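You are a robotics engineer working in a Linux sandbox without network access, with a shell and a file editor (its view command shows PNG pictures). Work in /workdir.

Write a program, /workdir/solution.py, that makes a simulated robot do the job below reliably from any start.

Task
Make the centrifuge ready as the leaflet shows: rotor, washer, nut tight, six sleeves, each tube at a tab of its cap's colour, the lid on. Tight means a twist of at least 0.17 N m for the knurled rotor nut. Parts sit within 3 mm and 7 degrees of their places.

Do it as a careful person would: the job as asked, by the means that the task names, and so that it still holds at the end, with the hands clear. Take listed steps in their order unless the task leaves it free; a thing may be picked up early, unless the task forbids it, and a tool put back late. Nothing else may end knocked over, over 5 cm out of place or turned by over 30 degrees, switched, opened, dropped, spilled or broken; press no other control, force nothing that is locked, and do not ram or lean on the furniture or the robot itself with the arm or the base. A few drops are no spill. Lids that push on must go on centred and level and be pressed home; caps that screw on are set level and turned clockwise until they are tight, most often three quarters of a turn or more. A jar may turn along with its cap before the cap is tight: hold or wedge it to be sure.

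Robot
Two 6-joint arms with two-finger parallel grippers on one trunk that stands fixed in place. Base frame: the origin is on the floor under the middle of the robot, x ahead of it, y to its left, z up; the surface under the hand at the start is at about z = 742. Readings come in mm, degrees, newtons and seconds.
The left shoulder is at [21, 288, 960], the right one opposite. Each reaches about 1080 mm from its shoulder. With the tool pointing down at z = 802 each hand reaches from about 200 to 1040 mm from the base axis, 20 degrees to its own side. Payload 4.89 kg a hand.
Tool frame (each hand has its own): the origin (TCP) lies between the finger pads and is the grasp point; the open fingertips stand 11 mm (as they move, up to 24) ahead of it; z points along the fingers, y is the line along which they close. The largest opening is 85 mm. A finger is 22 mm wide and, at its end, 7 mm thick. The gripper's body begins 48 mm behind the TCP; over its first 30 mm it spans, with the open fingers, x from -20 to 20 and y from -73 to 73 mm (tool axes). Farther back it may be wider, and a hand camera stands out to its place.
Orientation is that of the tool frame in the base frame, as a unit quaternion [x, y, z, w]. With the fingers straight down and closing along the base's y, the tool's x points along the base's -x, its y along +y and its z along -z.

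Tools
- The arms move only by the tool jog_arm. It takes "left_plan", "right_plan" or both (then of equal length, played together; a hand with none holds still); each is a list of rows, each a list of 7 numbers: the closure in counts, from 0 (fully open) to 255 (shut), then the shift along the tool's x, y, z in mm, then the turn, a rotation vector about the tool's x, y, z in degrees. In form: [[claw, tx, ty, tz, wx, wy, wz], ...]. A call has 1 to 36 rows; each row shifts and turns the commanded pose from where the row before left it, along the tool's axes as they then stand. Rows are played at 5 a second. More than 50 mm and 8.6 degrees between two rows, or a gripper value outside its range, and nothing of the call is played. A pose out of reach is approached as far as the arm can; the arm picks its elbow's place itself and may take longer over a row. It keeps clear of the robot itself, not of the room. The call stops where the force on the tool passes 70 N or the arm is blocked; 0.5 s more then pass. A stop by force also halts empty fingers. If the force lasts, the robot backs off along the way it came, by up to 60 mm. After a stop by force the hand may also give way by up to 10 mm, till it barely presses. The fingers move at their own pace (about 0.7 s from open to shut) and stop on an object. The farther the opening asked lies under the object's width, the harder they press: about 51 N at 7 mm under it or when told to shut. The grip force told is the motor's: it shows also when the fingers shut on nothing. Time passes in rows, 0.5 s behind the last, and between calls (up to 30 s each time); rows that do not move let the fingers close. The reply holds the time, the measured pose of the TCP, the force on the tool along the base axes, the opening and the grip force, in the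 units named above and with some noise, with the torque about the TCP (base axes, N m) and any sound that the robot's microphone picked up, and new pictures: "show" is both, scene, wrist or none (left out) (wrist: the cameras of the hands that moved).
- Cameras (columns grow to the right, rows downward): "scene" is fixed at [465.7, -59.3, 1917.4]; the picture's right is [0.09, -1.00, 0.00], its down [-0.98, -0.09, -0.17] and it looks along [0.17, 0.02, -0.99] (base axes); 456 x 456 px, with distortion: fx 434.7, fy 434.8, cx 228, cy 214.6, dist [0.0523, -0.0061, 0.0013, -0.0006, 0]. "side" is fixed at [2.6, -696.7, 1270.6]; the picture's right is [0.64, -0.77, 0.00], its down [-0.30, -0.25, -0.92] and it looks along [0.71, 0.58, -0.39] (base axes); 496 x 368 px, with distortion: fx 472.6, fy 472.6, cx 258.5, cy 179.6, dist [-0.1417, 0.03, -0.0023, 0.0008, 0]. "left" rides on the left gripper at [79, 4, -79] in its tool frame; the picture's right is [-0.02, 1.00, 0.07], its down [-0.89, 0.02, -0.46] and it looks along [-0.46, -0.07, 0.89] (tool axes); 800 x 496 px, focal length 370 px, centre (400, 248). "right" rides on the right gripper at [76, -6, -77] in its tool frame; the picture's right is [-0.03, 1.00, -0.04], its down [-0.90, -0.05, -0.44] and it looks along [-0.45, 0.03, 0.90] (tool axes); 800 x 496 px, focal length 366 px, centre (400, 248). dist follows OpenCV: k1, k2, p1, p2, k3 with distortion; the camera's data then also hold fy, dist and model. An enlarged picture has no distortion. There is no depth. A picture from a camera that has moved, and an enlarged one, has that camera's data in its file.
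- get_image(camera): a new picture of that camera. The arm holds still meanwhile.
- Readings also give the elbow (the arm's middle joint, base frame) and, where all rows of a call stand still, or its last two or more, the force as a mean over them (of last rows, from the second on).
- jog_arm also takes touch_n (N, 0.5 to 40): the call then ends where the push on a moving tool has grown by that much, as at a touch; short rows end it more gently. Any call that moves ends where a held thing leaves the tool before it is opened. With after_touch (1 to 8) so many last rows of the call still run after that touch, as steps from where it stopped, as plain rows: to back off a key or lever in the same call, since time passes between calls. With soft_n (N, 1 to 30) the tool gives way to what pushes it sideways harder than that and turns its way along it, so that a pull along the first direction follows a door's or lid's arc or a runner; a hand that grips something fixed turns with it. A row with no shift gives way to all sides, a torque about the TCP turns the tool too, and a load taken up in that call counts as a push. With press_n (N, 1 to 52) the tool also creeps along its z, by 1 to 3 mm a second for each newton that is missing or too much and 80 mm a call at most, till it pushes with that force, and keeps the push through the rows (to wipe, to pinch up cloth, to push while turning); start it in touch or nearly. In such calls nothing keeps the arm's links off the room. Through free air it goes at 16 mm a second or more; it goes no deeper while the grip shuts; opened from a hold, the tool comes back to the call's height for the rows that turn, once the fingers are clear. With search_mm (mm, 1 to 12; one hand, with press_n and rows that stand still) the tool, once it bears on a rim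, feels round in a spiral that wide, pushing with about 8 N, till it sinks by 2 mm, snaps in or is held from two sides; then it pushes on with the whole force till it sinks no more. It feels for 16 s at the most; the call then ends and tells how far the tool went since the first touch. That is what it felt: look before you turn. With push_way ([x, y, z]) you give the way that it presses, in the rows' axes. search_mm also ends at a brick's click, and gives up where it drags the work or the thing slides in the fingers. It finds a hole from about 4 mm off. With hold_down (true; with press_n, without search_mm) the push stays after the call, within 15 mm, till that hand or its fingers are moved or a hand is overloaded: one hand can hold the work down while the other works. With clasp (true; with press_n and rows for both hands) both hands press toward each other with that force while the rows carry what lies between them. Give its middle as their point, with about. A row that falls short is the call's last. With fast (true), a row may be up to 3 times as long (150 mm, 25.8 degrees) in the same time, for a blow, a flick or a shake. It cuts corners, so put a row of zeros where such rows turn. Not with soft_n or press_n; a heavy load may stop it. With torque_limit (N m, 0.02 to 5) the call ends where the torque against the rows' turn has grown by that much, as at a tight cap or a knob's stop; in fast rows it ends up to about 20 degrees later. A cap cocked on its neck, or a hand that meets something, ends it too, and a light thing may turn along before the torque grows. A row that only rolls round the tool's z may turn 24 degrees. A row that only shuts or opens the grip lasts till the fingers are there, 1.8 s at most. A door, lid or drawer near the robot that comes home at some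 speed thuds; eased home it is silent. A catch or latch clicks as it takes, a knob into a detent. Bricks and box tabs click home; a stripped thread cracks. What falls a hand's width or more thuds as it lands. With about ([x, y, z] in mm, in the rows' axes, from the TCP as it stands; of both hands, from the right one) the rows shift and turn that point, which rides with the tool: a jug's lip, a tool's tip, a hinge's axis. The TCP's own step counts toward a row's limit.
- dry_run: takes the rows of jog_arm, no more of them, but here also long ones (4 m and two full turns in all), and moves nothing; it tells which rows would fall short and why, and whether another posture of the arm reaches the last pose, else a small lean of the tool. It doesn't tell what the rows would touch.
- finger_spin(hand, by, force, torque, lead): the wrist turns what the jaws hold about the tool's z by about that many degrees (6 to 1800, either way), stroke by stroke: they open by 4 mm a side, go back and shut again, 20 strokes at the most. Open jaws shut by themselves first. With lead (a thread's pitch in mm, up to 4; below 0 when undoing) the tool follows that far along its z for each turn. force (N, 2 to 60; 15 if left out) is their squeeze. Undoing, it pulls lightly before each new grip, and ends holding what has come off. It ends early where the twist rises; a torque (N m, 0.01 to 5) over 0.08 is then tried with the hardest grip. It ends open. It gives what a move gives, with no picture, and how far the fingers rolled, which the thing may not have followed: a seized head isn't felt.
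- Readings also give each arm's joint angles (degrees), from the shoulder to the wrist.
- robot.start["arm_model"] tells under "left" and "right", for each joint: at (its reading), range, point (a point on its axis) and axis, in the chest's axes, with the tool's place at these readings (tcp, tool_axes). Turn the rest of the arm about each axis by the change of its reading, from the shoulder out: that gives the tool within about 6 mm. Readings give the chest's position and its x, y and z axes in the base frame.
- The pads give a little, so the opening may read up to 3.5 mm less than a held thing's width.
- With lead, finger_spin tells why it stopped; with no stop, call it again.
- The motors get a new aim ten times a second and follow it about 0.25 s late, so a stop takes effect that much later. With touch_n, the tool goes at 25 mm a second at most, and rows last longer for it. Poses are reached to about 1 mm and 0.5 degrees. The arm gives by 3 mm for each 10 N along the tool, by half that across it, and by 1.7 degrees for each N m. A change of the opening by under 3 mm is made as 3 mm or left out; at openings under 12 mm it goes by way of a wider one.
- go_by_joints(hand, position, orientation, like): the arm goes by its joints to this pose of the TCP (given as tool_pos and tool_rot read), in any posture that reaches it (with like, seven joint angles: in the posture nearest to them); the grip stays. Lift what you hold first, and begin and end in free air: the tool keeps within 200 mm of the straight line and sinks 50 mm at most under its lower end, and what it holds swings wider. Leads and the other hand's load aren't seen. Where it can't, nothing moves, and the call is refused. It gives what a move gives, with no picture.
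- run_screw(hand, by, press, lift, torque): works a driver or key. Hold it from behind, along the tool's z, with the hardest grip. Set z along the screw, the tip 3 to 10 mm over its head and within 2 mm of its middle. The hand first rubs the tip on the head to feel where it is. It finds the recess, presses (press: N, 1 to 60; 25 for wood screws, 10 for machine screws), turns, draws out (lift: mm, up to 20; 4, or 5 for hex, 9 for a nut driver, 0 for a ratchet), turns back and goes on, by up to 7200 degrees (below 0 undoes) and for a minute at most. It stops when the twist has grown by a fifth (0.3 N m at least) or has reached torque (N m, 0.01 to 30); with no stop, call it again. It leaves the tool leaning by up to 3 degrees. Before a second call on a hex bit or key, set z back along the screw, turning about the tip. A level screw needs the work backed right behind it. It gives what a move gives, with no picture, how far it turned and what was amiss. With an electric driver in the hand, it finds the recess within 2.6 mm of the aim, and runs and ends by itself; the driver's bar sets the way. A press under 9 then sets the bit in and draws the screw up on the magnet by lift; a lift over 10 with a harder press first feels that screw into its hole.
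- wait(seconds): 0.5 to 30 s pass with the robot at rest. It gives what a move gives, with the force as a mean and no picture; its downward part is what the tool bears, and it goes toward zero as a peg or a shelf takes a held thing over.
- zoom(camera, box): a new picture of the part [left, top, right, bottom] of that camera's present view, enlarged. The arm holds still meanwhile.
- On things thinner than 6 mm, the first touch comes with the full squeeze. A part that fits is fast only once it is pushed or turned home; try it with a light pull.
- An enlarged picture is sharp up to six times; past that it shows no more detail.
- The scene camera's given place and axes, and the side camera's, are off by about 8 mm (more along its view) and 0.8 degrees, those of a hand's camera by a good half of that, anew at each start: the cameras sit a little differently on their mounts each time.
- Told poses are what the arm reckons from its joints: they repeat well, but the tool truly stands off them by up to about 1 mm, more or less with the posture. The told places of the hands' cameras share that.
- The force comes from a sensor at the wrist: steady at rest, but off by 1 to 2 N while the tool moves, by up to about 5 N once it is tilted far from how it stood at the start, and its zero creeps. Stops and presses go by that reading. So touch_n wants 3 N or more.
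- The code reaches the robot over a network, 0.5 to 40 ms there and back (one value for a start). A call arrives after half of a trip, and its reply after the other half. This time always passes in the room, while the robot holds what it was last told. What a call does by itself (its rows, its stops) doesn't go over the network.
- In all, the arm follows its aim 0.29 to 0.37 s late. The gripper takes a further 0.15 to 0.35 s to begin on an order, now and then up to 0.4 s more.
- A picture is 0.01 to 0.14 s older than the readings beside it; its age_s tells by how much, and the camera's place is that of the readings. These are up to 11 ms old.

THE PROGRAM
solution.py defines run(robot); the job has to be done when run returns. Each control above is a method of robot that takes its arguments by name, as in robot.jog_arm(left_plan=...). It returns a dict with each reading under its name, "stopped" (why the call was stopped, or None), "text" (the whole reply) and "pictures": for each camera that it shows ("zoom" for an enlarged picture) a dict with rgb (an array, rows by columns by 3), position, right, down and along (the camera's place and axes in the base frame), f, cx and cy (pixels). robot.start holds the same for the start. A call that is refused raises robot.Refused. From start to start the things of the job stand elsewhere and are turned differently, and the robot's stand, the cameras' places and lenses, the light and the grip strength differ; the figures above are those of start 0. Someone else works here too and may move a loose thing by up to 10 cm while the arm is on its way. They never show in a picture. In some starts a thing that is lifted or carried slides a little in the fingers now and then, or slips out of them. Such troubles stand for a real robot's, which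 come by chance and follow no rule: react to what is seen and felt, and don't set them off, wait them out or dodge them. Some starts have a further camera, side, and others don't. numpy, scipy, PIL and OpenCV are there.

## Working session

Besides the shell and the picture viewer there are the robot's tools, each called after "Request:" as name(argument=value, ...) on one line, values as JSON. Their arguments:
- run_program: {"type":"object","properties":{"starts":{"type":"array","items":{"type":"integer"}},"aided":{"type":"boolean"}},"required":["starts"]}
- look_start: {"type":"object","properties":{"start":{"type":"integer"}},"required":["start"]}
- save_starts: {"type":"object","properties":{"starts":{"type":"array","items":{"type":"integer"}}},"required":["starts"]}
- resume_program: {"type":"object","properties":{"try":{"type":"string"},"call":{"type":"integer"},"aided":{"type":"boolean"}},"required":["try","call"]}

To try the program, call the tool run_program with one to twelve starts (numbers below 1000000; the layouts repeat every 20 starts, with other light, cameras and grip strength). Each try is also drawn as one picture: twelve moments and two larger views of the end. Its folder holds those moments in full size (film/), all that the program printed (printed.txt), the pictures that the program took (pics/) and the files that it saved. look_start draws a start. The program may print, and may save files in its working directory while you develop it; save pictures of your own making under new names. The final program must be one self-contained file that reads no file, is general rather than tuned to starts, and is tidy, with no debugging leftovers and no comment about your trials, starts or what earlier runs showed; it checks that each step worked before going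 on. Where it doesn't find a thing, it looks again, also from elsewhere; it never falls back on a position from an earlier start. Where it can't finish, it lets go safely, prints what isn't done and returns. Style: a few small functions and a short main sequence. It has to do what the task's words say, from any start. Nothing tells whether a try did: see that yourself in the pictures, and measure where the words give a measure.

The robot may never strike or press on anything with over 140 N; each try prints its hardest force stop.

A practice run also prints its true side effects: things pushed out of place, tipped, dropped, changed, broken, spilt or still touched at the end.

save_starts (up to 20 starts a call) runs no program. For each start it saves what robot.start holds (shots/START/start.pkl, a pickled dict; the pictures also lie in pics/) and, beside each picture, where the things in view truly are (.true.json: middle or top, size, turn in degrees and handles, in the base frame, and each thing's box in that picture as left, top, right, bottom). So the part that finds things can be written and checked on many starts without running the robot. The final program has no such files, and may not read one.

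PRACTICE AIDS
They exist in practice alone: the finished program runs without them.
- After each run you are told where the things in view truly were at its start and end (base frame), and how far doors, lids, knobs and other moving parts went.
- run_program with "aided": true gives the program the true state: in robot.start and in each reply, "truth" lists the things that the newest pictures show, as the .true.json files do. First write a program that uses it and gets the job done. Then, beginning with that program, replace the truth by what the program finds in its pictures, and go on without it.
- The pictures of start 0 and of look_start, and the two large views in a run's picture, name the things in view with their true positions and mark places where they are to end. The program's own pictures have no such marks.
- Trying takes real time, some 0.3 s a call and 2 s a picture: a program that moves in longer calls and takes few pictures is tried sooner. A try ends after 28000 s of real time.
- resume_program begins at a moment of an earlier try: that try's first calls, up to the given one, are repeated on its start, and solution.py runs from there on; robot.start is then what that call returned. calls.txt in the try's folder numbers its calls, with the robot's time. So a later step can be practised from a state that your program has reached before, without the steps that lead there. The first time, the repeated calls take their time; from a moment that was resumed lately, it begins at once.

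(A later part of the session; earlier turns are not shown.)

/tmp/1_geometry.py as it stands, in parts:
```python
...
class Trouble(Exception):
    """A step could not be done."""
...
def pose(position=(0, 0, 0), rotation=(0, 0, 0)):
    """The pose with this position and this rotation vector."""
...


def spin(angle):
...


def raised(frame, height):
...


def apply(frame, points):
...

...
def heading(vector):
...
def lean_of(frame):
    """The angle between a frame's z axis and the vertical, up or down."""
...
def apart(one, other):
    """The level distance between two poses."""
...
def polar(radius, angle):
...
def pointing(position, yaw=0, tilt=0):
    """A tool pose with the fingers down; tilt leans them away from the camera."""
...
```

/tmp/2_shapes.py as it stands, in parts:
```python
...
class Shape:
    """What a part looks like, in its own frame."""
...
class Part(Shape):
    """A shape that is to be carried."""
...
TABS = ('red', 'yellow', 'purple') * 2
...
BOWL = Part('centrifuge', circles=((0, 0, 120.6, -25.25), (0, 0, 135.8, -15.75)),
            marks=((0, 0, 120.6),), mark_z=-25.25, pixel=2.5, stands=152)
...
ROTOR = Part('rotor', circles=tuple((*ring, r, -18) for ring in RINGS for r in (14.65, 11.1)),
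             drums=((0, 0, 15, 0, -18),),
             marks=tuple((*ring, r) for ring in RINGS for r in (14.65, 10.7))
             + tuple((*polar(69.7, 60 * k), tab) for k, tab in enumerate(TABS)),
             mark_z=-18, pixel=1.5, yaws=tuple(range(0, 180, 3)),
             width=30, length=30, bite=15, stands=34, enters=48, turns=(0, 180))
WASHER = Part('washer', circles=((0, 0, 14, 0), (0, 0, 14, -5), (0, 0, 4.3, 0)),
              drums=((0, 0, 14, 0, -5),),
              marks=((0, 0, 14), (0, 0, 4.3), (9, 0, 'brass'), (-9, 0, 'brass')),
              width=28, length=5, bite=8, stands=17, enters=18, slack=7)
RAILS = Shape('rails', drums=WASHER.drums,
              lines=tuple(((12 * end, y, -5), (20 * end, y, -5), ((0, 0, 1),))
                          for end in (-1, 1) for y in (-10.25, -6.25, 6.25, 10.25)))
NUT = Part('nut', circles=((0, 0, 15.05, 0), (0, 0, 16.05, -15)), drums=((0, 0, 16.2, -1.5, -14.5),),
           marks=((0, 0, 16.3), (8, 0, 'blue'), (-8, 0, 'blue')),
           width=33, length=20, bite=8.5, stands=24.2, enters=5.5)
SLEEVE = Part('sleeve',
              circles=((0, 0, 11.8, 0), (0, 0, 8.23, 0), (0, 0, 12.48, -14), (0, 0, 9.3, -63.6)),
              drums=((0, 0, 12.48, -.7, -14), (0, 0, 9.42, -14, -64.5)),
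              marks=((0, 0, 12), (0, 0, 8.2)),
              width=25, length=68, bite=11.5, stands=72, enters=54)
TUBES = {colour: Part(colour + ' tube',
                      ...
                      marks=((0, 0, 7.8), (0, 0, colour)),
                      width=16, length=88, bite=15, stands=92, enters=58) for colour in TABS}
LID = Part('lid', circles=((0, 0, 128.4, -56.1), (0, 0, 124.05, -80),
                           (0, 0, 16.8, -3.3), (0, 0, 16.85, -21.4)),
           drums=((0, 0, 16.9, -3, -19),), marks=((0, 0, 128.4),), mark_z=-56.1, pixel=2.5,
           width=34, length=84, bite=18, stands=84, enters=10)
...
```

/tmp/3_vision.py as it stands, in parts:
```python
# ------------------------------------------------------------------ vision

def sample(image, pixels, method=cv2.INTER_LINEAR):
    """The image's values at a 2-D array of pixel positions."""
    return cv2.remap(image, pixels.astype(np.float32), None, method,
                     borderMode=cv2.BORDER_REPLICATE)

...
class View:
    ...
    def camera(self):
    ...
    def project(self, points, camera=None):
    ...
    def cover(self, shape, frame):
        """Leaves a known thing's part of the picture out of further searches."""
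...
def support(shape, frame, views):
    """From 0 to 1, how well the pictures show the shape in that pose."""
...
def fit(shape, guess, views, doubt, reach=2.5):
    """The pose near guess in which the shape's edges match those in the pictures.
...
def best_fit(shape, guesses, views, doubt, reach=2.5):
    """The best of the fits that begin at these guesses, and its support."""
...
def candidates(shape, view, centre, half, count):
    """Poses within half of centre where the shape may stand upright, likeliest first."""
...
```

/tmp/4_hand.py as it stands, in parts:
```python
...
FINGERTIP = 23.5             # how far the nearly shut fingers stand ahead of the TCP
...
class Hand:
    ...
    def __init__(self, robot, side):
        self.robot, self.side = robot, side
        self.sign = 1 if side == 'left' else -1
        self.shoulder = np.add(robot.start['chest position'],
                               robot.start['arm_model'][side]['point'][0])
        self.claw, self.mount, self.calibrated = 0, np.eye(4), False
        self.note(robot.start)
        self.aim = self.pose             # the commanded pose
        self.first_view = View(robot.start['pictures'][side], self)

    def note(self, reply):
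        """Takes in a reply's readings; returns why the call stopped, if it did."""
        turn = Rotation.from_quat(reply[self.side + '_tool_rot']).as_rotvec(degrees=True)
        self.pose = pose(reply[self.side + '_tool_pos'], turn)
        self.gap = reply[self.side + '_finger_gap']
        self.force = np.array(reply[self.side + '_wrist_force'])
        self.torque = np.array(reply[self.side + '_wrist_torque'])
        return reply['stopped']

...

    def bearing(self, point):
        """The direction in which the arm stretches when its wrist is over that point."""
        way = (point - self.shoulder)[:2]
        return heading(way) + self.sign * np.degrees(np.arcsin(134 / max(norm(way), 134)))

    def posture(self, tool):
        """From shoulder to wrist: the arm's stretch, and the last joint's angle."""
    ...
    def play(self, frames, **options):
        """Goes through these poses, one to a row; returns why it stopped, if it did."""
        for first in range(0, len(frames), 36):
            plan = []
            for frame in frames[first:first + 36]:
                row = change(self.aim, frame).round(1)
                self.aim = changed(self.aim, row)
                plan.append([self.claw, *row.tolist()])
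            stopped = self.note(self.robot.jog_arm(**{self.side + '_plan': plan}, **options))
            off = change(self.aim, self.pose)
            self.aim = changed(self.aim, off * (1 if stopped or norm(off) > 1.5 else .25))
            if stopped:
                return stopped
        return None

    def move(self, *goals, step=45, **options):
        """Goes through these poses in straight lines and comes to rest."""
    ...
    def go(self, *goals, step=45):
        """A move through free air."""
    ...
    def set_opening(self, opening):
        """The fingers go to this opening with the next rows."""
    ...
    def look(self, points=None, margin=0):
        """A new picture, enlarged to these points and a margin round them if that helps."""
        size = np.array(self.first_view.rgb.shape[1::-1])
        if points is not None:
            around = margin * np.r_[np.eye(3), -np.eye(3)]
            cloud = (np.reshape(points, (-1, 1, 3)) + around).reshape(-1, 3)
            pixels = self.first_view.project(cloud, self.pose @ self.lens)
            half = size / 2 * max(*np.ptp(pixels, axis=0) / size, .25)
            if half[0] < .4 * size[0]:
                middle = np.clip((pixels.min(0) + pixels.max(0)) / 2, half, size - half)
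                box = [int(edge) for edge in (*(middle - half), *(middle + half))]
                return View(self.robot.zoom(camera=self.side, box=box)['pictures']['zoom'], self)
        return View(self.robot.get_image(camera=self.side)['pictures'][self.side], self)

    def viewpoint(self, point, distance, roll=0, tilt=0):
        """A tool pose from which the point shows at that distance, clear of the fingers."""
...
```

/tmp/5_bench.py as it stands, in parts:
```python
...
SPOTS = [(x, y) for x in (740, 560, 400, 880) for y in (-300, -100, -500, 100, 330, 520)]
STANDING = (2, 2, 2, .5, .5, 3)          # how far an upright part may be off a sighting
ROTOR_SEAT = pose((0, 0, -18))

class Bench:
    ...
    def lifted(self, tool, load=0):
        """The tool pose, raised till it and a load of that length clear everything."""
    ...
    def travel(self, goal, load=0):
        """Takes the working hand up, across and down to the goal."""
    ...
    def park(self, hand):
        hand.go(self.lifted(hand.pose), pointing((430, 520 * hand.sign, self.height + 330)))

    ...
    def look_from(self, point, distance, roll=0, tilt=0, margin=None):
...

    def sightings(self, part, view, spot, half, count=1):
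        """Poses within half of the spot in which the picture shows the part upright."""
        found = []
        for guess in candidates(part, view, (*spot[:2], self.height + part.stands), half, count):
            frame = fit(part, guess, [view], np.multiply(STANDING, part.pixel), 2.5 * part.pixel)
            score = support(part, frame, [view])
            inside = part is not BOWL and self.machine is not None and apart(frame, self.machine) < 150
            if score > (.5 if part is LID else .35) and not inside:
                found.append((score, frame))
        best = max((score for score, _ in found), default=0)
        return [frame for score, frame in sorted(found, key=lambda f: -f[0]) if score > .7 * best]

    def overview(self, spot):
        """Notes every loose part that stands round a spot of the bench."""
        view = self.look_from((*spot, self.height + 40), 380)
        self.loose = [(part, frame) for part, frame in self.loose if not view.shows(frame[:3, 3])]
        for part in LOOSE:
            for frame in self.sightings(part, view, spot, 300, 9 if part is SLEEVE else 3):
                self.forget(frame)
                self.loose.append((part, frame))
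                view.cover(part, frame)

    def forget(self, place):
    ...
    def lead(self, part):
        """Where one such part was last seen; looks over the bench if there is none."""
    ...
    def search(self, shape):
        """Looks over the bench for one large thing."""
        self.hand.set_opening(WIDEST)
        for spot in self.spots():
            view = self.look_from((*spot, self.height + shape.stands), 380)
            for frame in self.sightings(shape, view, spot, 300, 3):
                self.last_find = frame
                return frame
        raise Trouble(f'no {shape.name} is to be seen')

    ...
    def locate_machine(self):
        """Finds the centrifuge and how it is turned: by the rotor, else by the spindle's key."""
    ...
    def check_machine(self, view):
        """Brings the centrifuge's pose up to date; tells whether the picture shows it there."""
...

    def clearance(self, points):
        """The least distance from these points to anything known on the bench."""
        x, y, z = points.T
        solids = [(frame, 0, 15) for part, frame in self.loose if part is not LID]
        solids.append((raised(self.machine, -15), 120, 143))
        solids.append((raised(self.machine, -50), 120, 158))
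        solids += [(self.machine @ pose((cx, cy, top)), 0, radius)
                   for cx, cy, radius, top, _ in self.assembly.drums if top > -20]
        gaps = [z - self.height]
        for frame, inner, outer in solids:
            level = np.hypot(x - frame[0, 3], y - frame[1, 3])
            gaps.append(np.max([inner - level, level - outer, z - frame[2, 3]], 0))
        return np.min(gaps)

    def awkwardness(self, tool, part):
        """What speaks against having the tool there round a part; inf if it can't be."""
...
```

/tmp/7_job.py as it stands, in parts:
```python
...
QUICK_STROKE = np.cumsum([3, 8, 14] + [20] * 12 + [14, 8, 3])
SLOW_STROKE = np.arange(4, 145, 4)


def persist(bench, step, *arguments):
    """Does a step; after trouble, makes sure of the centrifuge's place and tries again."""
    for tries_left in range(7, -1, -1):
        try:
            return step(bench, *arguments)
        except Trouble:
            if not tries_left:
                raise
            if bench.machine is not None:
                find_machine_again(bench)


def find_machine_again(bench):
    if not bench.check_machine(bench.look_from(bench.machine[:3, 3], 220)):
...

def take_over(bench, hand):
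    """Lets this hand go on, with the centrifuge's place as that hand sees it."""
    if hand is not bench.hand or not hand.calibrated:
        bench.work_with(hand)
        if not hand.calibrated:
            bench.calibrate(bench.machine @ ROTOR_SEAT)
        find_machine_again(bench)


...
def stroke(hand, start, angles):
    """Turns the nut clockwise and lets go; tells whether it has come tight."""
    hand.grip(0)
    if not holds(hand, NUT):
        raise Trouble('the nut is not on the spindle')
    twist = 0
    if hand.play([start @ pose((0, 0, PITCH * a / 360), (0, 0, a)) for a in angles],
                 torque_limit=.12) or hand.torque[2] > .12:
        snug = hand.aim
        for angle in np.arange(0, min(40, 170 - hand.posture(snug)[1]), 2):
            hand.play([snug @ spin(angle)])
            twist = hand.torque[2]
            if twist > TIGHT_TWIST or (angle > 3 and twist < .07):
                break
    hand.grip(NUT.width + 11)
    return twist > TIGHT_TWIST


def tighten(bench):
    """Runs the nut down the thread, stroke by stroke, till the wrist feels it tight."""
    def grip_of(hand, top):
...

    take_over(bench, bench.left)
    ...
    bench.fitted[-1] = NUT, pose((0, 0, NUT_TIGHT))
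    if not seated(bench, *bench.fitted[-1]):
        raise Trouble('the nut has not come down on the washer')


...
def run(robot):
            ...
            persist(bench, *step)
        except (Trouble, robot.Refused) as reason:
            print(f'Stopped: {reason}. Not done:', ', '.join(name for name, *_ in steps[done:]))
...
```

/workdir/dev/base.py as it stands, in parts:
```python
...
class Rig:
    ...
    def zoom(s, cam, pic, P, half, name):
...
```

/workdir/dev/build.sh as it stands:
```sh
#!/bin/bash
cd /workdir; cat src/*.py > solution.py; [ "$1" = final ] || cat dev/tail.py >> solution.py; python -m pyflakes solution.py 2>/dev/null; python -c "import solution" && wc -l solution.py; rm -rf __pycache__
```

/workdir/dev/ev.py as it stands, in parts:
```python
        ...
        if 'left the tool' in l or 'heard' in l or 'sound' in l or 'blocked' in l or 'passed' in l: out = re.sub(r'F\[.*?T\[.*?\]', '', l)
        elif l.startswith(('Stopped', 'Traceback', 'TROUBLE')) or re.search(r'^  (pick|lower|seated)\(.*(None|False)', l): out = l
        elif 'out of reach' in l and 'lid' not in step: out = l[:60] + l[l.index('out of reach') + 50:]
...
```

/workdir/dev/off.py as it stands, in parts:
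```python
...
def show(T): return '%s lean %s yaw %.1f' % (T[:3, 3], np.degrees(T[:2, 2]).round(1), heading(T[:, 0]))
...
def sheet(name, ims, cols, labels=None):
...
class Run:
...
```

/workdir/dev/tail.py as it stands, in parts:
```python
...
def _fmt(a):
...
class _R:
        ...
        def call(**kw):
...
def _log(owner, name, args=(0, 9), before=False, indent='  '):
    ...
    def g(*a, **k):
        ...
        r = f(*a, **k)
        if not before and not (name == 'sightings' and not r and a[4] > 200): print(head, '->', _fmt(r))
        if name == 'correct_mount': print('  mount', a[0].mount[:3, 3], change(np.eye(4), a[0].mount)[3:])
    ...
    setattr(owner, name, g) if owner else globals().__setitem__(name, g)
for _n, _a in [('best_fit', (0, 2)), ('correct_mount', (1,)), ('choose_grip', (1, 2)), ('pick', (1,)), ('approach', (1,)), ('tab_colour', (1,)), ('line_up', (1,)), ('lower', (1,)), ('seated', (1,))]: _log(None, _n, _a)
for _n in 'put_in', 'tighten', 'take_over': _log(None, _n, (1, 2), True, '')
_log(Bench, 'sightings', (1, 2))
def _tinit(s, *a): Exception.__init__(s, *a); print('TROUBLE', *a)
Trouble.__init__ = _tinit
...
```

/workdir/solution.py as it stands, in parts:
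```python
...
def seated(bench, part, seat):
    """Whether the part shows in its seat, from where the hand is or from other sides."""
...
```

```bash
cd /workdir && python - <<'EOF'
import re
def sub(path, a, b):
    s=open(path).read(); assert s.count(a)==1, (path, a, s.count(a)); open(path,'w').write(s.replace(a,b))
# shapes
sub('src/2_shapes.py', """RAILS = Shape('rails', drums=WASHER.drums,
              lines=tuple(((12 * end, y, -5), (20 * end, y, -5), ((0, 0, 1),))
                          for end in (-1, 1) for y in (-10.25, -6.25, 6.25, 10.25)))
""", "")
sub('src/2_shapes.py', """NUT = Part('nut', circles=((0, 0, 15.05, 0), (0, 0, 16.05, -15)), drums=((0, 0, 16.2, -1.5, -14.5),),
""", """NUT = Part('nut', circles=((0, 0, 15.05, 0), (0, 0, 16.05, -15)),
           drums=((0, 0, 16.2, -1.5, -14.5),),
""")
sub('src/2_shapes.py', "stands=72, enters=54)", "stands=72, enters=54, slack=4)")
sub('src/2_shapes.py', """stands=92, enters=58) for colour in TABS}""", """stands=92, enters=58, slack=4)
         for colour in TABS}""")
# vision
s=open('src/3_vision.py').read().rstrip()
s+='''


def sightings(shape, view, centre, half, count=1):
    """Poses within half of centre in which the picture shows the shape upright, best first."""
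    found = []
    for guess in candidates(shape, view, centre, half, count):
        frame, score = best_fit(shape, [guess], [view], shape.pixel * STANDING, 2.5 * shape.pixel)
        if score > (.5 if shape is LID else .35):
            found.append((score, frame))
    best = max((score for score, _ in found), default=0)
    return [frame for score, frame in sorted(found, key=lambda f: -f[0]) if score > .7 * best]


def washer_pose(sighting, views):
    """The washer's pose, on its rails or fallen off them, with room for fingers along y."""
    sight = sighting[:3, 3] - views[0].camera[:3, 3]
    guesses = [pose(sight / norm(sight) * depth) @ sighting @ pose(rotation=(*lean, 0))
               for depth in (0, 4, 8, 12) for lean in product((-14, 0, 14), repeat=2)]
    frame, _ = best_fit(WASHER, guesses, views, (2, 2, 3, 6, 6, 0), 2)
    radii, angles = np.meshgrid(np.arange(17, 28, .5), np.arange(0, 360, 2))
    around = apply(frame, np.dstack([*polar(radii, angles), 0 * radii - 3]))
    grey = sample(views[0].smooth, views[0].project(around)).mean(2)
    clutter = (grey - np.median(grey)) ** 2
    return frame @ spin(heading(np.sum(polar(clutter, 2 * angles), (1, 2))) / 2)


'''
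s=s.replace('''# ------------------------------------------------------------------ vision

''','''# ------------------------------------------------------------------ vision

STANDING = np.array([2, 2, 2, .5, .5, 3])        # how far a part may be off its sighting


''')
open('src/3_vision.py','w').write(s)
# hand
sub('src/4_hand.py', """        self.aim = self.pose             # the commanded pose
""", """        self.aim = self.pose             # the commanded pose
        self.held = None                 # the pose of the part last taken, in the tool frame
""")
sub('src/4_hand.py', """    def bearing(self, point):
""", """    def placing(self, frame):
        \"\"\"The tool pose that brings the held part into that pose.\"\"\"
        return frame @ inv(self.held)

    def holds(self, part):
        return -4.5 < self.gap - part.width < 2

    def bearing(self, point):
""")
# bench
sub('src/5_bench.py', "STANDING = (2, 2, 2, .5, .5, 3)          # how far an upright part may be off a sighting\n", "")
s=open('src/5_bench.py').read()
a=s.index('    def sightings'); b=s.index('    def overview')
s=s[:a]+'''    def waiting(self, part, view, spot, half):
        """Sightings of such parts on the bench, within half of the spot."""
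        view.cover(BOWL, self.machine)
        found = sightings(part, view, (*spot, self.height + part.stands), half,
                          9 if part is SLEEVE else 3)
        return [frame for frame in found if apart(frame, self.machine) > 150]

'''+s[b:]
s=s.replace("self.sightings(part, view, spot, 300, 9 if part is SLEEVE else 3)","self.waiting(part, view, spot, 300)")
s=s.replace('''            view = self.look_from((*spot, self.height + shape.stands), 380)
            for frame in self.sightings(shape, view, spot, 300, 3):''','''            centre = *spot, self.height + shape.stands
            for frame in sightings(shape, self.look_from(centre, 380), centre, 300, 3):''')
open('src/5_bench.py','w').write(s)
EOF
cat > /tmp/a.py <<'EOF'
exec(open('dev/off.py').read())
for d in sorted(glob.glob('runs/015*')+glob.glob('runs/016*')):
    R=Run(os.path.basename(d)); txt=open(d+'/printed.txt').read()
    for m in list(re.finditer(r'best_fit\(washer, \(v(\d+), v(\d+)\)\) -> \(\[(.*?)\].*\n  approach\(washer\) -> (.*)',txt))[:1]:
        vs=[R(int(m[1])),R(int(m[2]))]; F=washer_pose(pose(np.array(m[3].split(),float)),vs)
        print(d[-11:],m[4],'|',show(F),round(support(WASHER,F,vs),2))
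EOF
python /tmp/a.py
```

```text
015_start20 [ 832.6 -428.8  761.3] l[0.8 0.2] y-0.0 | [ 832.55 -428.8   761.39] lean [1.  0.7] yaw 0.3 0.82
015_start35 [ 764.4 -224.7  751.7] l[ 0.6 -0.2] y15.0 | [ 764.42 -224.7   751.62] lean [0.7 0. ] yaw 20.7 0.91
015_start41 [ 812.  -350.7  764. ] l[ 0.5 -0. ] y3.0 | [ 812.03 -350.65  763.97] lean [0.7 0.1] yaw 11.6 0.92
015_start42 [ 868.9 -335.5  763.2] l[-0.  -0.2] y3.0 | [ 868.98 -335.52  763.15] lean [ 0.  -0.1] yaw 8.9 0.88
015_start43 [ 883.  -272.6  765.1] l[0.7 0.2] y177.0 | [ 882.86 -272.94  765.27] lean [1.4 4. ] yaw 2.4 0.64
015_start44 [ 881.2 -402.6  764.4] l[ 0.7 -0.2] y9.0 | [ 881.2  -402.58  764.33] lean [ 0.9 -0.3] yaw 6.9 0.89
015_start45 [ 750.4 -437.7  759.5] l[-0.1  0.1] y177.0 | [ 750.44 -437.68  759.5 ] lean [0.1 0.5] yaw -3.7 0.9
015_start46 [ 856.2 -386.2  757. ] l[ 0.3 -0. ] y0.0 | [ 856.28 -386.16  756.85] lean [0.3 0.2] yaw 5.5 0.92
015_start47 [ 793.5 -397.3  758.9] l[ 0.4 -0. ] y177.0 | [ 793.52 -397.29  759.  ] lean [ 0.7 -0.1] yaw 1.3 0.91
015_start48 [ 668.7 -484.8  750.8] l[-0.7  0.3] y168.0 | [ 668.69 -484.8   750.75] lean [-0.9  0.3] yaw -5.8 0.9
016_start25 [ 750.8 -438.5  758.5] l[ 0.1 -0.2] y177.0 | [ 750.68 -438.49  758.64] lean [ 0.3 -0.2] yaw -0.9 0.74
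016_start29 [ 760.1 -345.6  762.7] l[ 0.4 -0. ] y171.0 | [ 760.11 -345.58  762.66] lean [ 0.5 -0. ] yaw -9.6 0.92
016_start30 [ 827.7 -315.7  750.5] l[ 0.2 -0.3] y9.0 | [ 827.77 -315.71  750.35] lean [ 0.2 -0.6] yaw 8.8 0.92
016_start37 [ 608.3 -402.8  763. ] l[-0.5 -0. ] y177.0 | [ 608.33 -402.78  762.93] lean [-0.5 -0.1] yaw -13.6 0.89
016_start41 [ 812.1 -350.7  763.2] l[-0.5  0. ] y3.0 | [ 812.07 -350.76  763.17] lean [-0.4 -0.2] yaw 11.2 0.91
016_start42 [ 869.2 -335.7  762.8] l[-0.4 -0.2] y3.0 | [ 869.72 -335.2   761.68] lean [-2.3  2.2] yaw 8.0 0.67
```

```bash
cd /workdir && sleep 420; cat /tmp/slide.txt
```

```text
(no output)
```

```bash
cd /workdir && python - <<'EOF'
def sub(path, a, b):
    s=open(path).read(); assert s.count(a)==1, (path, a, s.count(a)); open(path,'w').write(s.replace(a,b))
sub('src/3_vision.py', """(2, 2, 3, 6, 6, 0), 2)
""", """(2, 2, 3, 6, 6, 0), 2)
    if lean_of(frame) < 8:
        frame = fit(WASHER, pose(frame[:3, 3]), views, STANDING, 2)
""")
EOF
cat > src/6_handling.py <<'EOF'
# ---------------------------------------------------------------- handling

SLIDES = [pose()] + [pose((x, 0, z + 18), (0, swing, twist)) @ pose((0, 0, -18))
                     for x, z, swing, twist in
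                     np.random.default_rng(0).normal(0, (3, 4, 6, 5), (40, 4))]
NUDGES = [pose()] * 2 + [pose((*polar(.6 + .3 * k, 144 * k), 0), (0, 0, 1.5 * (-1) ** k))
                         for k in range(5)]


def grips(part, tilt):
    """Tool poses round a part, in the part's frame."""
    cosine, sine = polar(1, tilt)
    pivot = (0, 0, 13 * cosine + 11 * abs(sine) - part.bite)
    yaws = (0, 180) if part is WASHER else range(0, 360, 15)
    return [pointing(pivot, yaw, tilt) @ pose((0, 0, 13 - FINGERTIP)) for yaw in yaws]


def easiest_turn(bench, part, seat, grip):
    """The awkwardness of seating a part in this grip, and the seat as best turned for it."""
    seats = [seat @ spin(turn) for turn in part.turns]
    costs = [bench.awkwardness(bench.machine @ turned @ grip, part) for turned in seats]
    return min(costs), seats[np.argmin(costs)]


def choose_grip(bench, part, frame, seat):
    """The grip that serves best both where the part waits and where it is to go."""
    least, chosen = np.inf, None
    for tilt in range(0, 33, 4):
        for grip in grips(part, tilt):
            cost = tilt + bench.awkwardness(frame @ grip, part)
            if cost < least:
                cost += easiest_turn(bench, part, seat, grip)[0]
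            if cost < least:
                least, chosen = cost, grip
    if chosen is None:
        raise Trouble(f'the {part.name} is out of reach')
    return chosen


def close_up(hand, part, frame):
    return hand.look(apply(frame, [(0, 0, 0), (0, 0, -part.length)]), part.span + 18)


def approach(bench, part, seat):
    """Brings the open hand over one such part and returns its pose, seen from two heights."""
    hand, frame = bench.hand, bench.lead(part)
    hand.set_opening(part.width + 10)
    for _ in range(5):
        tool = frame @ choose_grip(bench, part, frame, seat)
        bench.travel(bench.lifted(raised(tool, 80)))
        views = [close_up(hand, part, frame)]
        found = (sightings(part, views[0], frame[:3, 3], 10)
                 or bench.waiting(part, hand.look(), frame[:2, 3], 110))
        if not found:
            break
        moved, frame = apart(frame, found[0]) > 8, found[0]
        bench.forget(frame)
        if not moved:
            hand.go(raised(tool, 45))
            views.append(close_up(hand, part, frame))
            frame = (washer_pose(frame, views) if part is WASHER
                     else fit(part, frame, views, (2, 2, 4, 1, 1, 3), 2))
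            if support(part, frame, views[1:]) > .35:
                return frame
    raise Trouble(f'the {part.name} is not where it was seen')


def pick(bench, part, frame, seat):
    """Takes the part and draws it up gently."""
    hand, tool = bench.hand, frame @ choose_grip(bench, part, frame, seat)
    hand.go(raised(tool, 45), raised(tool, part.bite + 3))
    if hand.move(tool, step=5, touch_n=8):
        if hand.pose[2, 3] - tool[2, 3] > 4:
            raise Trouble(f'the fingers do not get round the {part.name}')
        hand.go(raised(hand.pose, 2))
    hand.grip(0)
    if not hand.holds(part):
        raise Trouble(f'the fingers missed the {part.name}')
    hand.held = inv(hand.pose) @ frame
    hand.go(raised(hand.pose, part.length / 2 + 15), step=10)


def in_hand(hand, part, views):
    """The held part's pose in the tool frame, where it may have slid or swung since."""
    doubt, slid = np.array([.7, .7, 1, 1, 1, 2]), hand.held
    for _ in range(2):
        guesses = [hand.pose @ slide @ slid for slide in SLIDES]
        slid = inv(hand.pose) @ best_fit(part, guesses, views[-1:], 2 * doubt, 2)[0]
    (frame, score), (other, other_score) = (
        best_fit(part, [hand.pose @ held], views, doubt, 1.5) for held in (hand.held, slid))
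    if max(score, other_score) < .3:
        raise Trouble(f'the {part.name} cannot be made out in the fingers')
    return inv(hand.pose) @ (other if other_score > score + .12 else frame)


def line_up(bench, part, seat):
    """Carries the part over its seat and takes a new look at both."""
    hand = bench.hand
    bench.travel(bench.lifted(hand.placing(bench.machine @ seat), part.length), part.length)
    views = [hand.look()]
    if not bench.check_machine(views[0]):
        raise Trouble('the centrifuge is not where it was')
    if part not in (ROTOR, LID):
        views.append(close_up(hand, part, hand.pose @ hand.held))
    hand.held = in_hand(hand, part, views)


def lower(bench, part, frame):
    """Lowers the part toward that pose till it bears; tells whether it has got there."""
    hand, goal = bench.hand, bench.hand.placing(frame)
    bench.travel(raised(goal, part.enters + 4), part.length)
    hand.move(raised(goal, -2), step=4, touch_n=12 if part in (ROTOR, LID) else 5)
    if not hand.holds(part):
        raise Trouble(f'the {part.name} has slipped out')
    return hand.pose[2, 3] - goal[2, 3] < part.slack


def insert(bench, part, seat):
    """Seats the held part, trying a little aside where it catches."""
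    seat = easiest_turn(bench, part, seat, inv(bench.hand.held))[1]
    for nudge in NUDGES:
        line_up(bench, part, seat)
        if lower(bench, part, bench.machine @ seat @ nudge):
            return
    raise Trouble(f'the {part.name} does not go in')


def let_go(bench, part):
    bench.hand.grip(part.width + 9)
    bench.hand.go(bench.lifted(bench.hand.pose, 130 if part is LID else 20))


def check_seated(bench, part, seat):
    """Makes sure that the part shows in its seat, from where the hand is or from elsewhere."""
    goal = bench.machine @ seat
    for roll in None, -60, 60:
        if roll:
            bench.travel(bench.hand.viewpoint(goal[:3, 3], 210, roll))
        view = bench.hand.look(goal[:3, 3], part.span + 25)
        frame, score = best_fit(part, [goal], [view], (1, 1, 2, 1, 1, 3), 1.5)
        if score > .35 and norm((frame - goal)[:3, 3]) < 2.8:
            return
    raise Trouble(f'the {part.name} is not in its seat')


def put_in(bench, part, seat):
    """Fetches one such part and seats it; if that fails, sets it down and notes where."""
    hand, frame = bench.hand, approach(bench, part, seat)
    try:
        pick(bench, part, frame, seat)
        insert(bench, part, seat)
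        let_go(bench, part)
        check_seated(bench, part, seat)
    except Trouble:
        if hand.holds(part):
            lower(bench, part, frame)
        let_go(bench, part)
        nearer = min(frame, bench.machine @ seat, key=lambda place: apart(place, hand.pose))
        bench.loose.insert(0, (part, nearer))
        raise
    bench.fitted.append((part, seat))


EOF
python - <<'EOF'
def sub(path, a, b):
    s=open(path).read(); assert s.count(a)==1, (path, a, s.count(a)); open(path,'w').write(s.replace(a,b))
sub('/workdir/src/7_job.py', "holds(hand, NUT)", "hand.holds(NUT)")
sub('/workdir/src/7_job.py', """    if not seated(bench, *bench.fitted[-1]):
        raise Trouble('the nut has not come down on the washer')
""", """    check_seated(bench, *bench.fitted[-1])
""")
EOF
cat /tmp/slide.txt; awk '/^tighten/{p=1} /^put_in\(sleeve/{p=0} p' runs/015_start47/printed.txt | cut -c1-175 | tail -32
```

```text
    #106 184s r 1  [729.6 -17.6 915.2] l[0.1 0.1] y171.3 F[-0.2, 1.0, -0.2] T[-0.15, -0.01, 0.02] gap 31.1 j7 -150.2 
    #107 188s r 18 {'torque_limit': 0.12} [730.  -18.1 914.2] l[-0.2  0.3] y-119.1 F[-3.6, -2.7, 4.0] T[-0.13, -0.14, 0.02] gap 31.1 j7 140.3 
    #108 190s r 1  [730.  -17.4 913.1] l[0.3 0.2] y-119.1 F[-0.5, 0.5, -0.3] T[-0.1, -0.06, -0.02] gap 44.0 j7 140.3 
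    #109 193s r 15  [729.9 -17.5 913.2] l[0.  0.1] y171.1 F[-1.1, 0.2, -0.2] T[-0.03, -0.14, 0.01] gap 44.0 j7 -149.9 
    #110 195s r 1  [729.9 -17.6 913.4] l[0.  0.1] y171.1 F[-0.9, -0.5, 0.0] T[-0.02, -0.12, 0.0] gap 31.6 j7 -150.0 
    #111 199s r 18 {'torque_limit': 0.12} [730.  -17.9 912.6] l[-0.1  0.2] y-118.8 F[-1.6, -2.7, -0.7] T[-0.06, 0.0, 0.03] gap 31.6 j7 140.0 
    #112 201s r 1  [730.1 -17.2 912.6] l[-0.3 -0.3] y-118.8 F[-0.2, 0.6, -0.8] T[-0.09, -0.02, -0.01] gap 44.5 j7 139.9 
    #113 204s r 15  [729.4 -17.3 912.7] l[ 0.3 -0.1] y171.3 F[-0.1, 0.7, -0.6] T[-0.11, -0.01, 0.0] gap 44.5 j7 -150.2 
    #114 207s r 1  [729.5 -17.7 912.8] l[ 0.3 -0. ] y171.4 F[0.3, -1.0, 0.1] T[-0.16, 0.03, 0.01] gap 31.9 j7 -150.3 
    #115 211s r 18 {'torque_limit': 0.12} [729.9 -18.4 912. ] l[0.1 0.1] y-118.8 F[-1.0, -2.5, 0.6] T[-0.25, -0.01, 0.04] gap 31.9 j7 139.8 
    #116 212s r 1  [729.9 -17.  911.8] l[0.1 0.1] y-118.8 F[-0.4, -0.1, 0.1] T[0.01, -0.05, 0.01] gap 44.5 j7 139.9 
    #117 216s r 15  [730.  -17.  911.8] l[ 0.1 -0.1] y171.2 F[0.0, 1.1, -0.6] T[-0.17, 0.02, 0.01] gap 44.5 j7 -150.1 
    #118 217s r 1  [729.9 -17.7 912.1] l[ 0.1 -0. ] y171.2 F[-0.4, -2.0, -0.3] T[-0.15, -0.07, 0.02] gap 31.1 j7 -150.1 
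    #119 222s r 18 {'torque_limit': 0.12} [730.1 -17.6 911. ] l[-0.   0.3] y-118.8 F[-2.2, -3.3, -0.5] T[-0.15, -0.14, 0.03] gap 31.1 j7 139.9 
    #120 223s r 1  [730.1 -17.6 911. ] l[-0.2  0.3] y-118.8 F[-0.1, 0.7, -0.6] T[-0.13, -0.01, 0.0] gap 44.0 j7 140.0 
    #121 227s r 15  [730.  -17.1 910.6] l[ 0.1 -0. ] y171.2 F[-0.3, 0.4, 0.0] T[-0.09, -0.04, 0.01] gap 44.0 j7 -150.0 
    #122 229s r 1  [729.9 -17.6 910.9] l[0.1 0.2] y171.1 F[-1.3, -2.2, 0.5] T[-0.14, -0.09, 0.01] gap 31.6 j7 -150.0 
    #123 236s r 36 {'torque_limit': 0.12} [730.4 -17.5 910.4] l[ 0.1 -0.2] y52.9 F[0.0, 0.5, -0.6] T[-0.1, -0.02, -0.15] gap 31.6 j7 -31.9 ['stopped in row 31 (right hand): th
    #124 237s r 1  [730.4 -17.5 910.4] l[ 0.1 -0.2] y53.1 F[-0.1, 0.5, -0.7] T[-0.06, -0.01, -0.14] gap 31.6 j7 -32.0 
    #125 237s r 1  [730.4 -17.5 910.4] l[ 0.1 -0.2] y51.4 F[-0.6, 0.6, -0.7] T[-0.1, -0.09, 0.14] gap 31.6 j7 -30.4 
    #126 238s r 1  [730.4 -17.5 910.4] l[ 0.1 -0.2] y49.5 F[-0.9, 0.5, 0.0] T[-0.1, -0.12, 0.17] gap 31.6 j7 -28.5 
    #127 239s r 1  [730.4 -17.6 910.4] l[ 0.1 -0.2] y47.3 F[-0.6, 0.7, -0.2] T[-0.14, -0.08, 0.19] gap 31.6 j7 -26.3 
    #128 240s r 1  [730.4 -17.6 910.4] l[ 0.1 -0.2] y45.2 F[-0.7, 0.4, 0.2] T[-0.08, -0.09, 0.18] gap 31.6 j7 -24.2 
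    #129 241s r 1  [730.4 -17.6 910.4] l[ 0.1 -0.2] y43.0 F[0.1, 0.7, 0.0] T[-0.14, 0.02, 0.19] gap 31.6 j7 -22.0 
    #130 242s r 1  [730.4 -17.6 910.4] l[ 0.1 -0.2] y41.2 F[0.0, 0.4, -0.4] T[-0.1, 0.02, 0.18] gap 31.6 j7 -20.2 
    #131 243s r 1  [730.4 -17.6 910.4] l[-0.  -0.3] y40.9 F[0.3, -0.3, -0.2] T[-0.09, 0.01, 1.28] gap 31.6 j7 -19.8 
    #132 244s r 1  [730.4 -17.6 910.4] l[-0.  -0.3] y38.8 F[-0.2, 0.3, -0.3] T[-0.07, -0.02, 0.01] gap 44.5 j7 -17.8 
    #133 246s r 1  [730.4 -17.5 910.5] l[-0.  -0.3] y38.8 F[-0.5, 0.2, -0.1] T[-0.05, -0.06, 0.01] gap 41.2 j7 -17.8 
    #134 247s r 2  [730.3 -17.8 951. ] l[-0.  -0.3] y38.8 F[-0.9, 0.6, -0.4] T[-0.11, -0.14, -0.02] gap 41.2 j7 -17.8 
  best_fit(nut, (v135)) -> ([729.6 -17.7 901. ] l[0.2 0.2] y-176.5, 0.64)
  seated(nut) -> True
take_over() ... #135 247s
```

```bash
cd /workdir && python - <<'EOF'
def sub(path, a, b):
    s=open(path).read(); assert s.count(a)==1, (path, a, s.count(a)); open(path,'w').write(s.replace(a,b))
J='src/7_job.py'
s=open(J).read()
a=s.index('def persist'); b=s.index('def take_over')
s=s[:a]+'''def persist(bench, step, *arguments):
    """Does a step; after trouble, makes sure of the centrifuge's place and tries again."""
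    for attempt in range(1, ATTEMPTS + 1):
        try:
            if attempt > 1 and bench.machine is not None:
                bench.find_machine_again()
            return step(bench, *arguments)
        except Trouble:
            if attempt == ATTEMPTS:
                raise


'''+s[b:]
s=s.replace("        find_machine_again(bench)","        bench.find_machine_again()")
s=s.replace("SLOW_STROKE = np.arange(4, 145, 4)\n","SLOW_STROKE = np.arange(3, 217, 3)\nATTEMPTS = 8\n")
s=s.replace("""    if not hand.holds(NUT):
""","""    if not hand.holds(NUT):
        hand.grip(NUT.width + 11)
""")
s=s.replace("hand.posture(snug)[1]), 2):","hand.posture(snug)[1])):").replace("np.arange(0, min(40","np.arange(min(40")
s=s.replace("except (Trouble, robot.Refused) as reason","except Trouble as reason")
open(J,'w').write(s)
sub('src/5_bench.py', """    def clearance(self""", """    def find_machine_again(self):
        if not self.check_machine(self.look_from(self.machine[:3, 3], 220)):
            self.last_find = self.machine
            self.locate_machine()

    def clearance(self""")
sub('src/5_bench.py', "hand.go(self.lifted(hand.pose), pointing(", "hand.move(self.lifted(hand.pose), pointing(")
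H='src/4_hand.py'
sub(H, """    def note(self, reply):""", """    def call(self, control, **arguments):
        try:
            return getattr(self.robot, control)(**arguments)
        except self.robot.Refused as refusal:
            raise Trouble(refusal) from refusal

    def note(self, reply):""")
sub(H, "self.robot.jog_arm(**{", "self.call('jog_arm', **{")
sub(H, "self.robot.zoom(camera", "self.call('zoom', camera")
sub(H, "self.robot.get_image(camera", "self.call('get_image', camera")
T='dev/tail.py'
sub(T, "('seated', (1,))]", "('check_seated', (1,)), ('washer_pose', (1,)), ('sightings', (0, 1))]")
sub(T, "_log(Bench, 'sightings', (1, 2))\n", "")
sub(T, "not r and a[4] > 200): print(head, '->', _fmt(r))", "not r and a[3] > 200) and not (name == 'best_fit' and _tb.extract_stack()[-2].name == 'sightings'): print(head, '->', _fmt(a[0].hand.held if name in ('pick', 'line_up') else r))")
EOF
dev/build.sh; cat /tmp/slide.txt
cat > /tmp/a.py <<'EOF'
exec(open('dev/off.py').read())
ims=[];lab=[]
for s in 20,41,42,45,46,48:
    R=Run('015_start%d'%s); txt=open(R.dir+'/printed.txt').read()
    n=int(re.search(r'sightings\(lid, v(\d+)\)',txt[txt.index('put_in(lid'):])[1])
    ims.append(R(n).rgb[::-1,::-1,::-1][:260,250:750]); lab.append((s,n))
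sheet('a',ims,3,lab)
EOF
python /tmp/a.py; ls pics | head -50
```

```text
1145 solution.py
a.png
a1.png
a2.png
a3.png
b.png
scenes0.png
scenes1.png
```

View /workdir/pics/a.png

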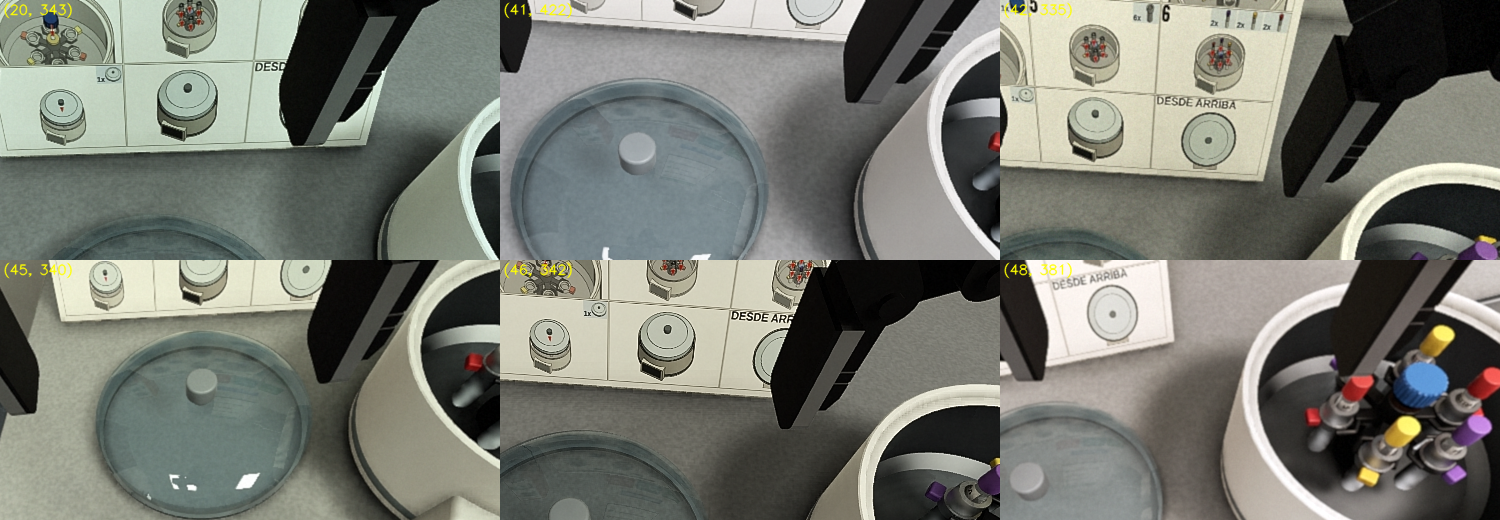

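```bash
cd /workdir && ps aux | grep bench_slide | head; sleep 120; cat /tmp/slide.txt
```

```text
agent     5054  0.0  0.0   4320  2688 ?        S    00:40   0:00 grep bench_slide
rotor   slid 0 n  10 bad [0 0 0 0] median tip [0. 0. 0. 0.] lean [0. 0. 0. 0.]
rotor   slid 1 n  40 bad [13  2  2  2] median tip [0.01 0.01 0.01 0.01] lean [0.03 0.02 0.02 0.02]
washer  slid 0 n  10 bad [0 0 0 0] median tip [0. 0. 0. 0.] lean [0. 0. 0. 0.]
washer  slid 1 n  40 bad [0 3 3 3] median tip [0.31 0.36 0.33 0.28] lean [0.44 0.51 0.43 0.41]
nut     slid 0 n  10 bad [0 0 0 0] median tip [0. 0. 0. 0.] lean [0. 0. 0. 0.]
nut     slid 1 n  40 bad [0 1 2 2] median tip [0.17 0.18 0.19 0.2 ] lean [0.12 0.15 0.14 0.17]
sleeve  slid 0 n  10 bad [0 0 0 0] median tip [0. 0. 0. 0.] lean [0. 0. 0. 0.]
sleeve  slid 1 n  20 bad [1 1 1 1] median tip [0.18 0.17 0.17 0.23] lean [0.07 0.07 0.07 0.07]
tube    slid 0 n  30 bad [1 0 1 0] median tip [0. 0. 0. 0.] lean [0. 0. 0. 0.]
tube    slid 1 n  60 bad [14 11 14 12] median tip [0.37 0.35 0.39 0.29] lean [0.45 0.38 0.4  0.34]
lid     slid 0 n  10 bad [0 0 0 0] median tip [0. 0. 0. 0.] lean [0. 0. 0. 0.]
lid     slid 1 n  40 bad [4 6 6 2] median tip [0.02 0.03 0.03 0.02] lean [0.03 0.03 0.03 0.03]
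598.3214416503906
```

```bash
cd /workdir && python - <<'EOF'
F='src/6_handling.py'
s=open(F).read()
a=s.index('def in_hand'); b=s.index('def line_up')
s=s[:a]+'''def in_hand(hand, part, views):
    """The held part's pose in the tool frame, where it may have slid or swung since."""
    doubt = np.array([.7, .7, 1, 1, 1, 2])
    frame, score = best_fit(part, [hand.pose @ hand.held], views, doubt, 1.5)
    guesses = [hand.pose @ slide @ hand.held for slide in SLIDES]
    slid, slid_score = best_fit(part, guesses, views[-1:], 2 * doubt, 2)
    if slid_score > support(part, frame, views[-1:]) + .12:
        frame, score = best_fit(part, [slid], views, doubt, 1.5)
    if score < .3:
        raise Trouble(f'the {part.name} cannot be made out in the fingers')
    return inv(hand.pose) @ frame


'''+s[b:]
s=s.replace('''SLIDES = [pose()] + [pose((x, 0, z + 18), (0, swing, twist)) @ pose((0, 0, -18))
                     for x, z, swing, twist in
                     np.random.default_rng(0).normal(0, (3, 4, 6, 5), (40, 4))]''','''SLIDES = [pose((x, 0, z + 18), (0, swing, twist)) @ pose((0, 0, -18))
          for x, z, swing, twist in np.random.default_rng(0).normal(0, (3, 4, 6, 5), (80, 4))]''')
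open(F,'w').write(s)
EOF
cat > dev/exp_faults.py <<'EOF'


# fault injection: drops and false alarms
_count = {}
_pick0, _check0, _lower0 = pick, check_seated, lower
def _first(key, n=1):
    _count[key] = _count.get(key, 0) + 1
    return _count[key] <= n
def pick(bench, part, frame, seat):
    _pick0(bench, part, frame, seat)
    hand = bench.hand; rng = np.random.default_rng(int(abs(frame[1, 3]) * 100))
    if part is WASHER and _first('washer') or part in (ROTOR, LID) and _first('drop' + part.name):
        if part is WASHER: hand.go(hand.pose @ pose((rng.uniform(-6, 6), rng.choice((-1, 1)) * rng.uniform(12, 20), 10)))
        else: hand.go(hand.pose @ pose((*rng.uniform(-8, 8, 2), 0), (0, 4, 0)))
        hand.grip(part.width + 9)
        hand.go(raised(hand.pose, 5))
        raise Trouble('INJECTED drop')
def check_seated(bench, part, seat):
    if _first('seat' + part.name.split()[-1]): raise Trouble('INJECTED not seated')
    _check0(bench, part, seat)
def lower(bench, part, frame):
    if apart(frame, bench.machine) < 100 and not _first('low' + part.name.split()[-1], 0) and _count['low' + part.name.split()[-1]] == (3 if part.length in (68, 88) else 1) and part is not WASHER: raise Trouble('INJECTED does not go in')
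    return _lower0(bench, part, frame)
EOF
cat src/*.py dev/exp_faults.py dev/tail.py > solution.py; python -c "import solution"; sed -i 's/(pick|lower|seated)/(pick|lower)/' dev/ev.py
```

```text
(no output)
```

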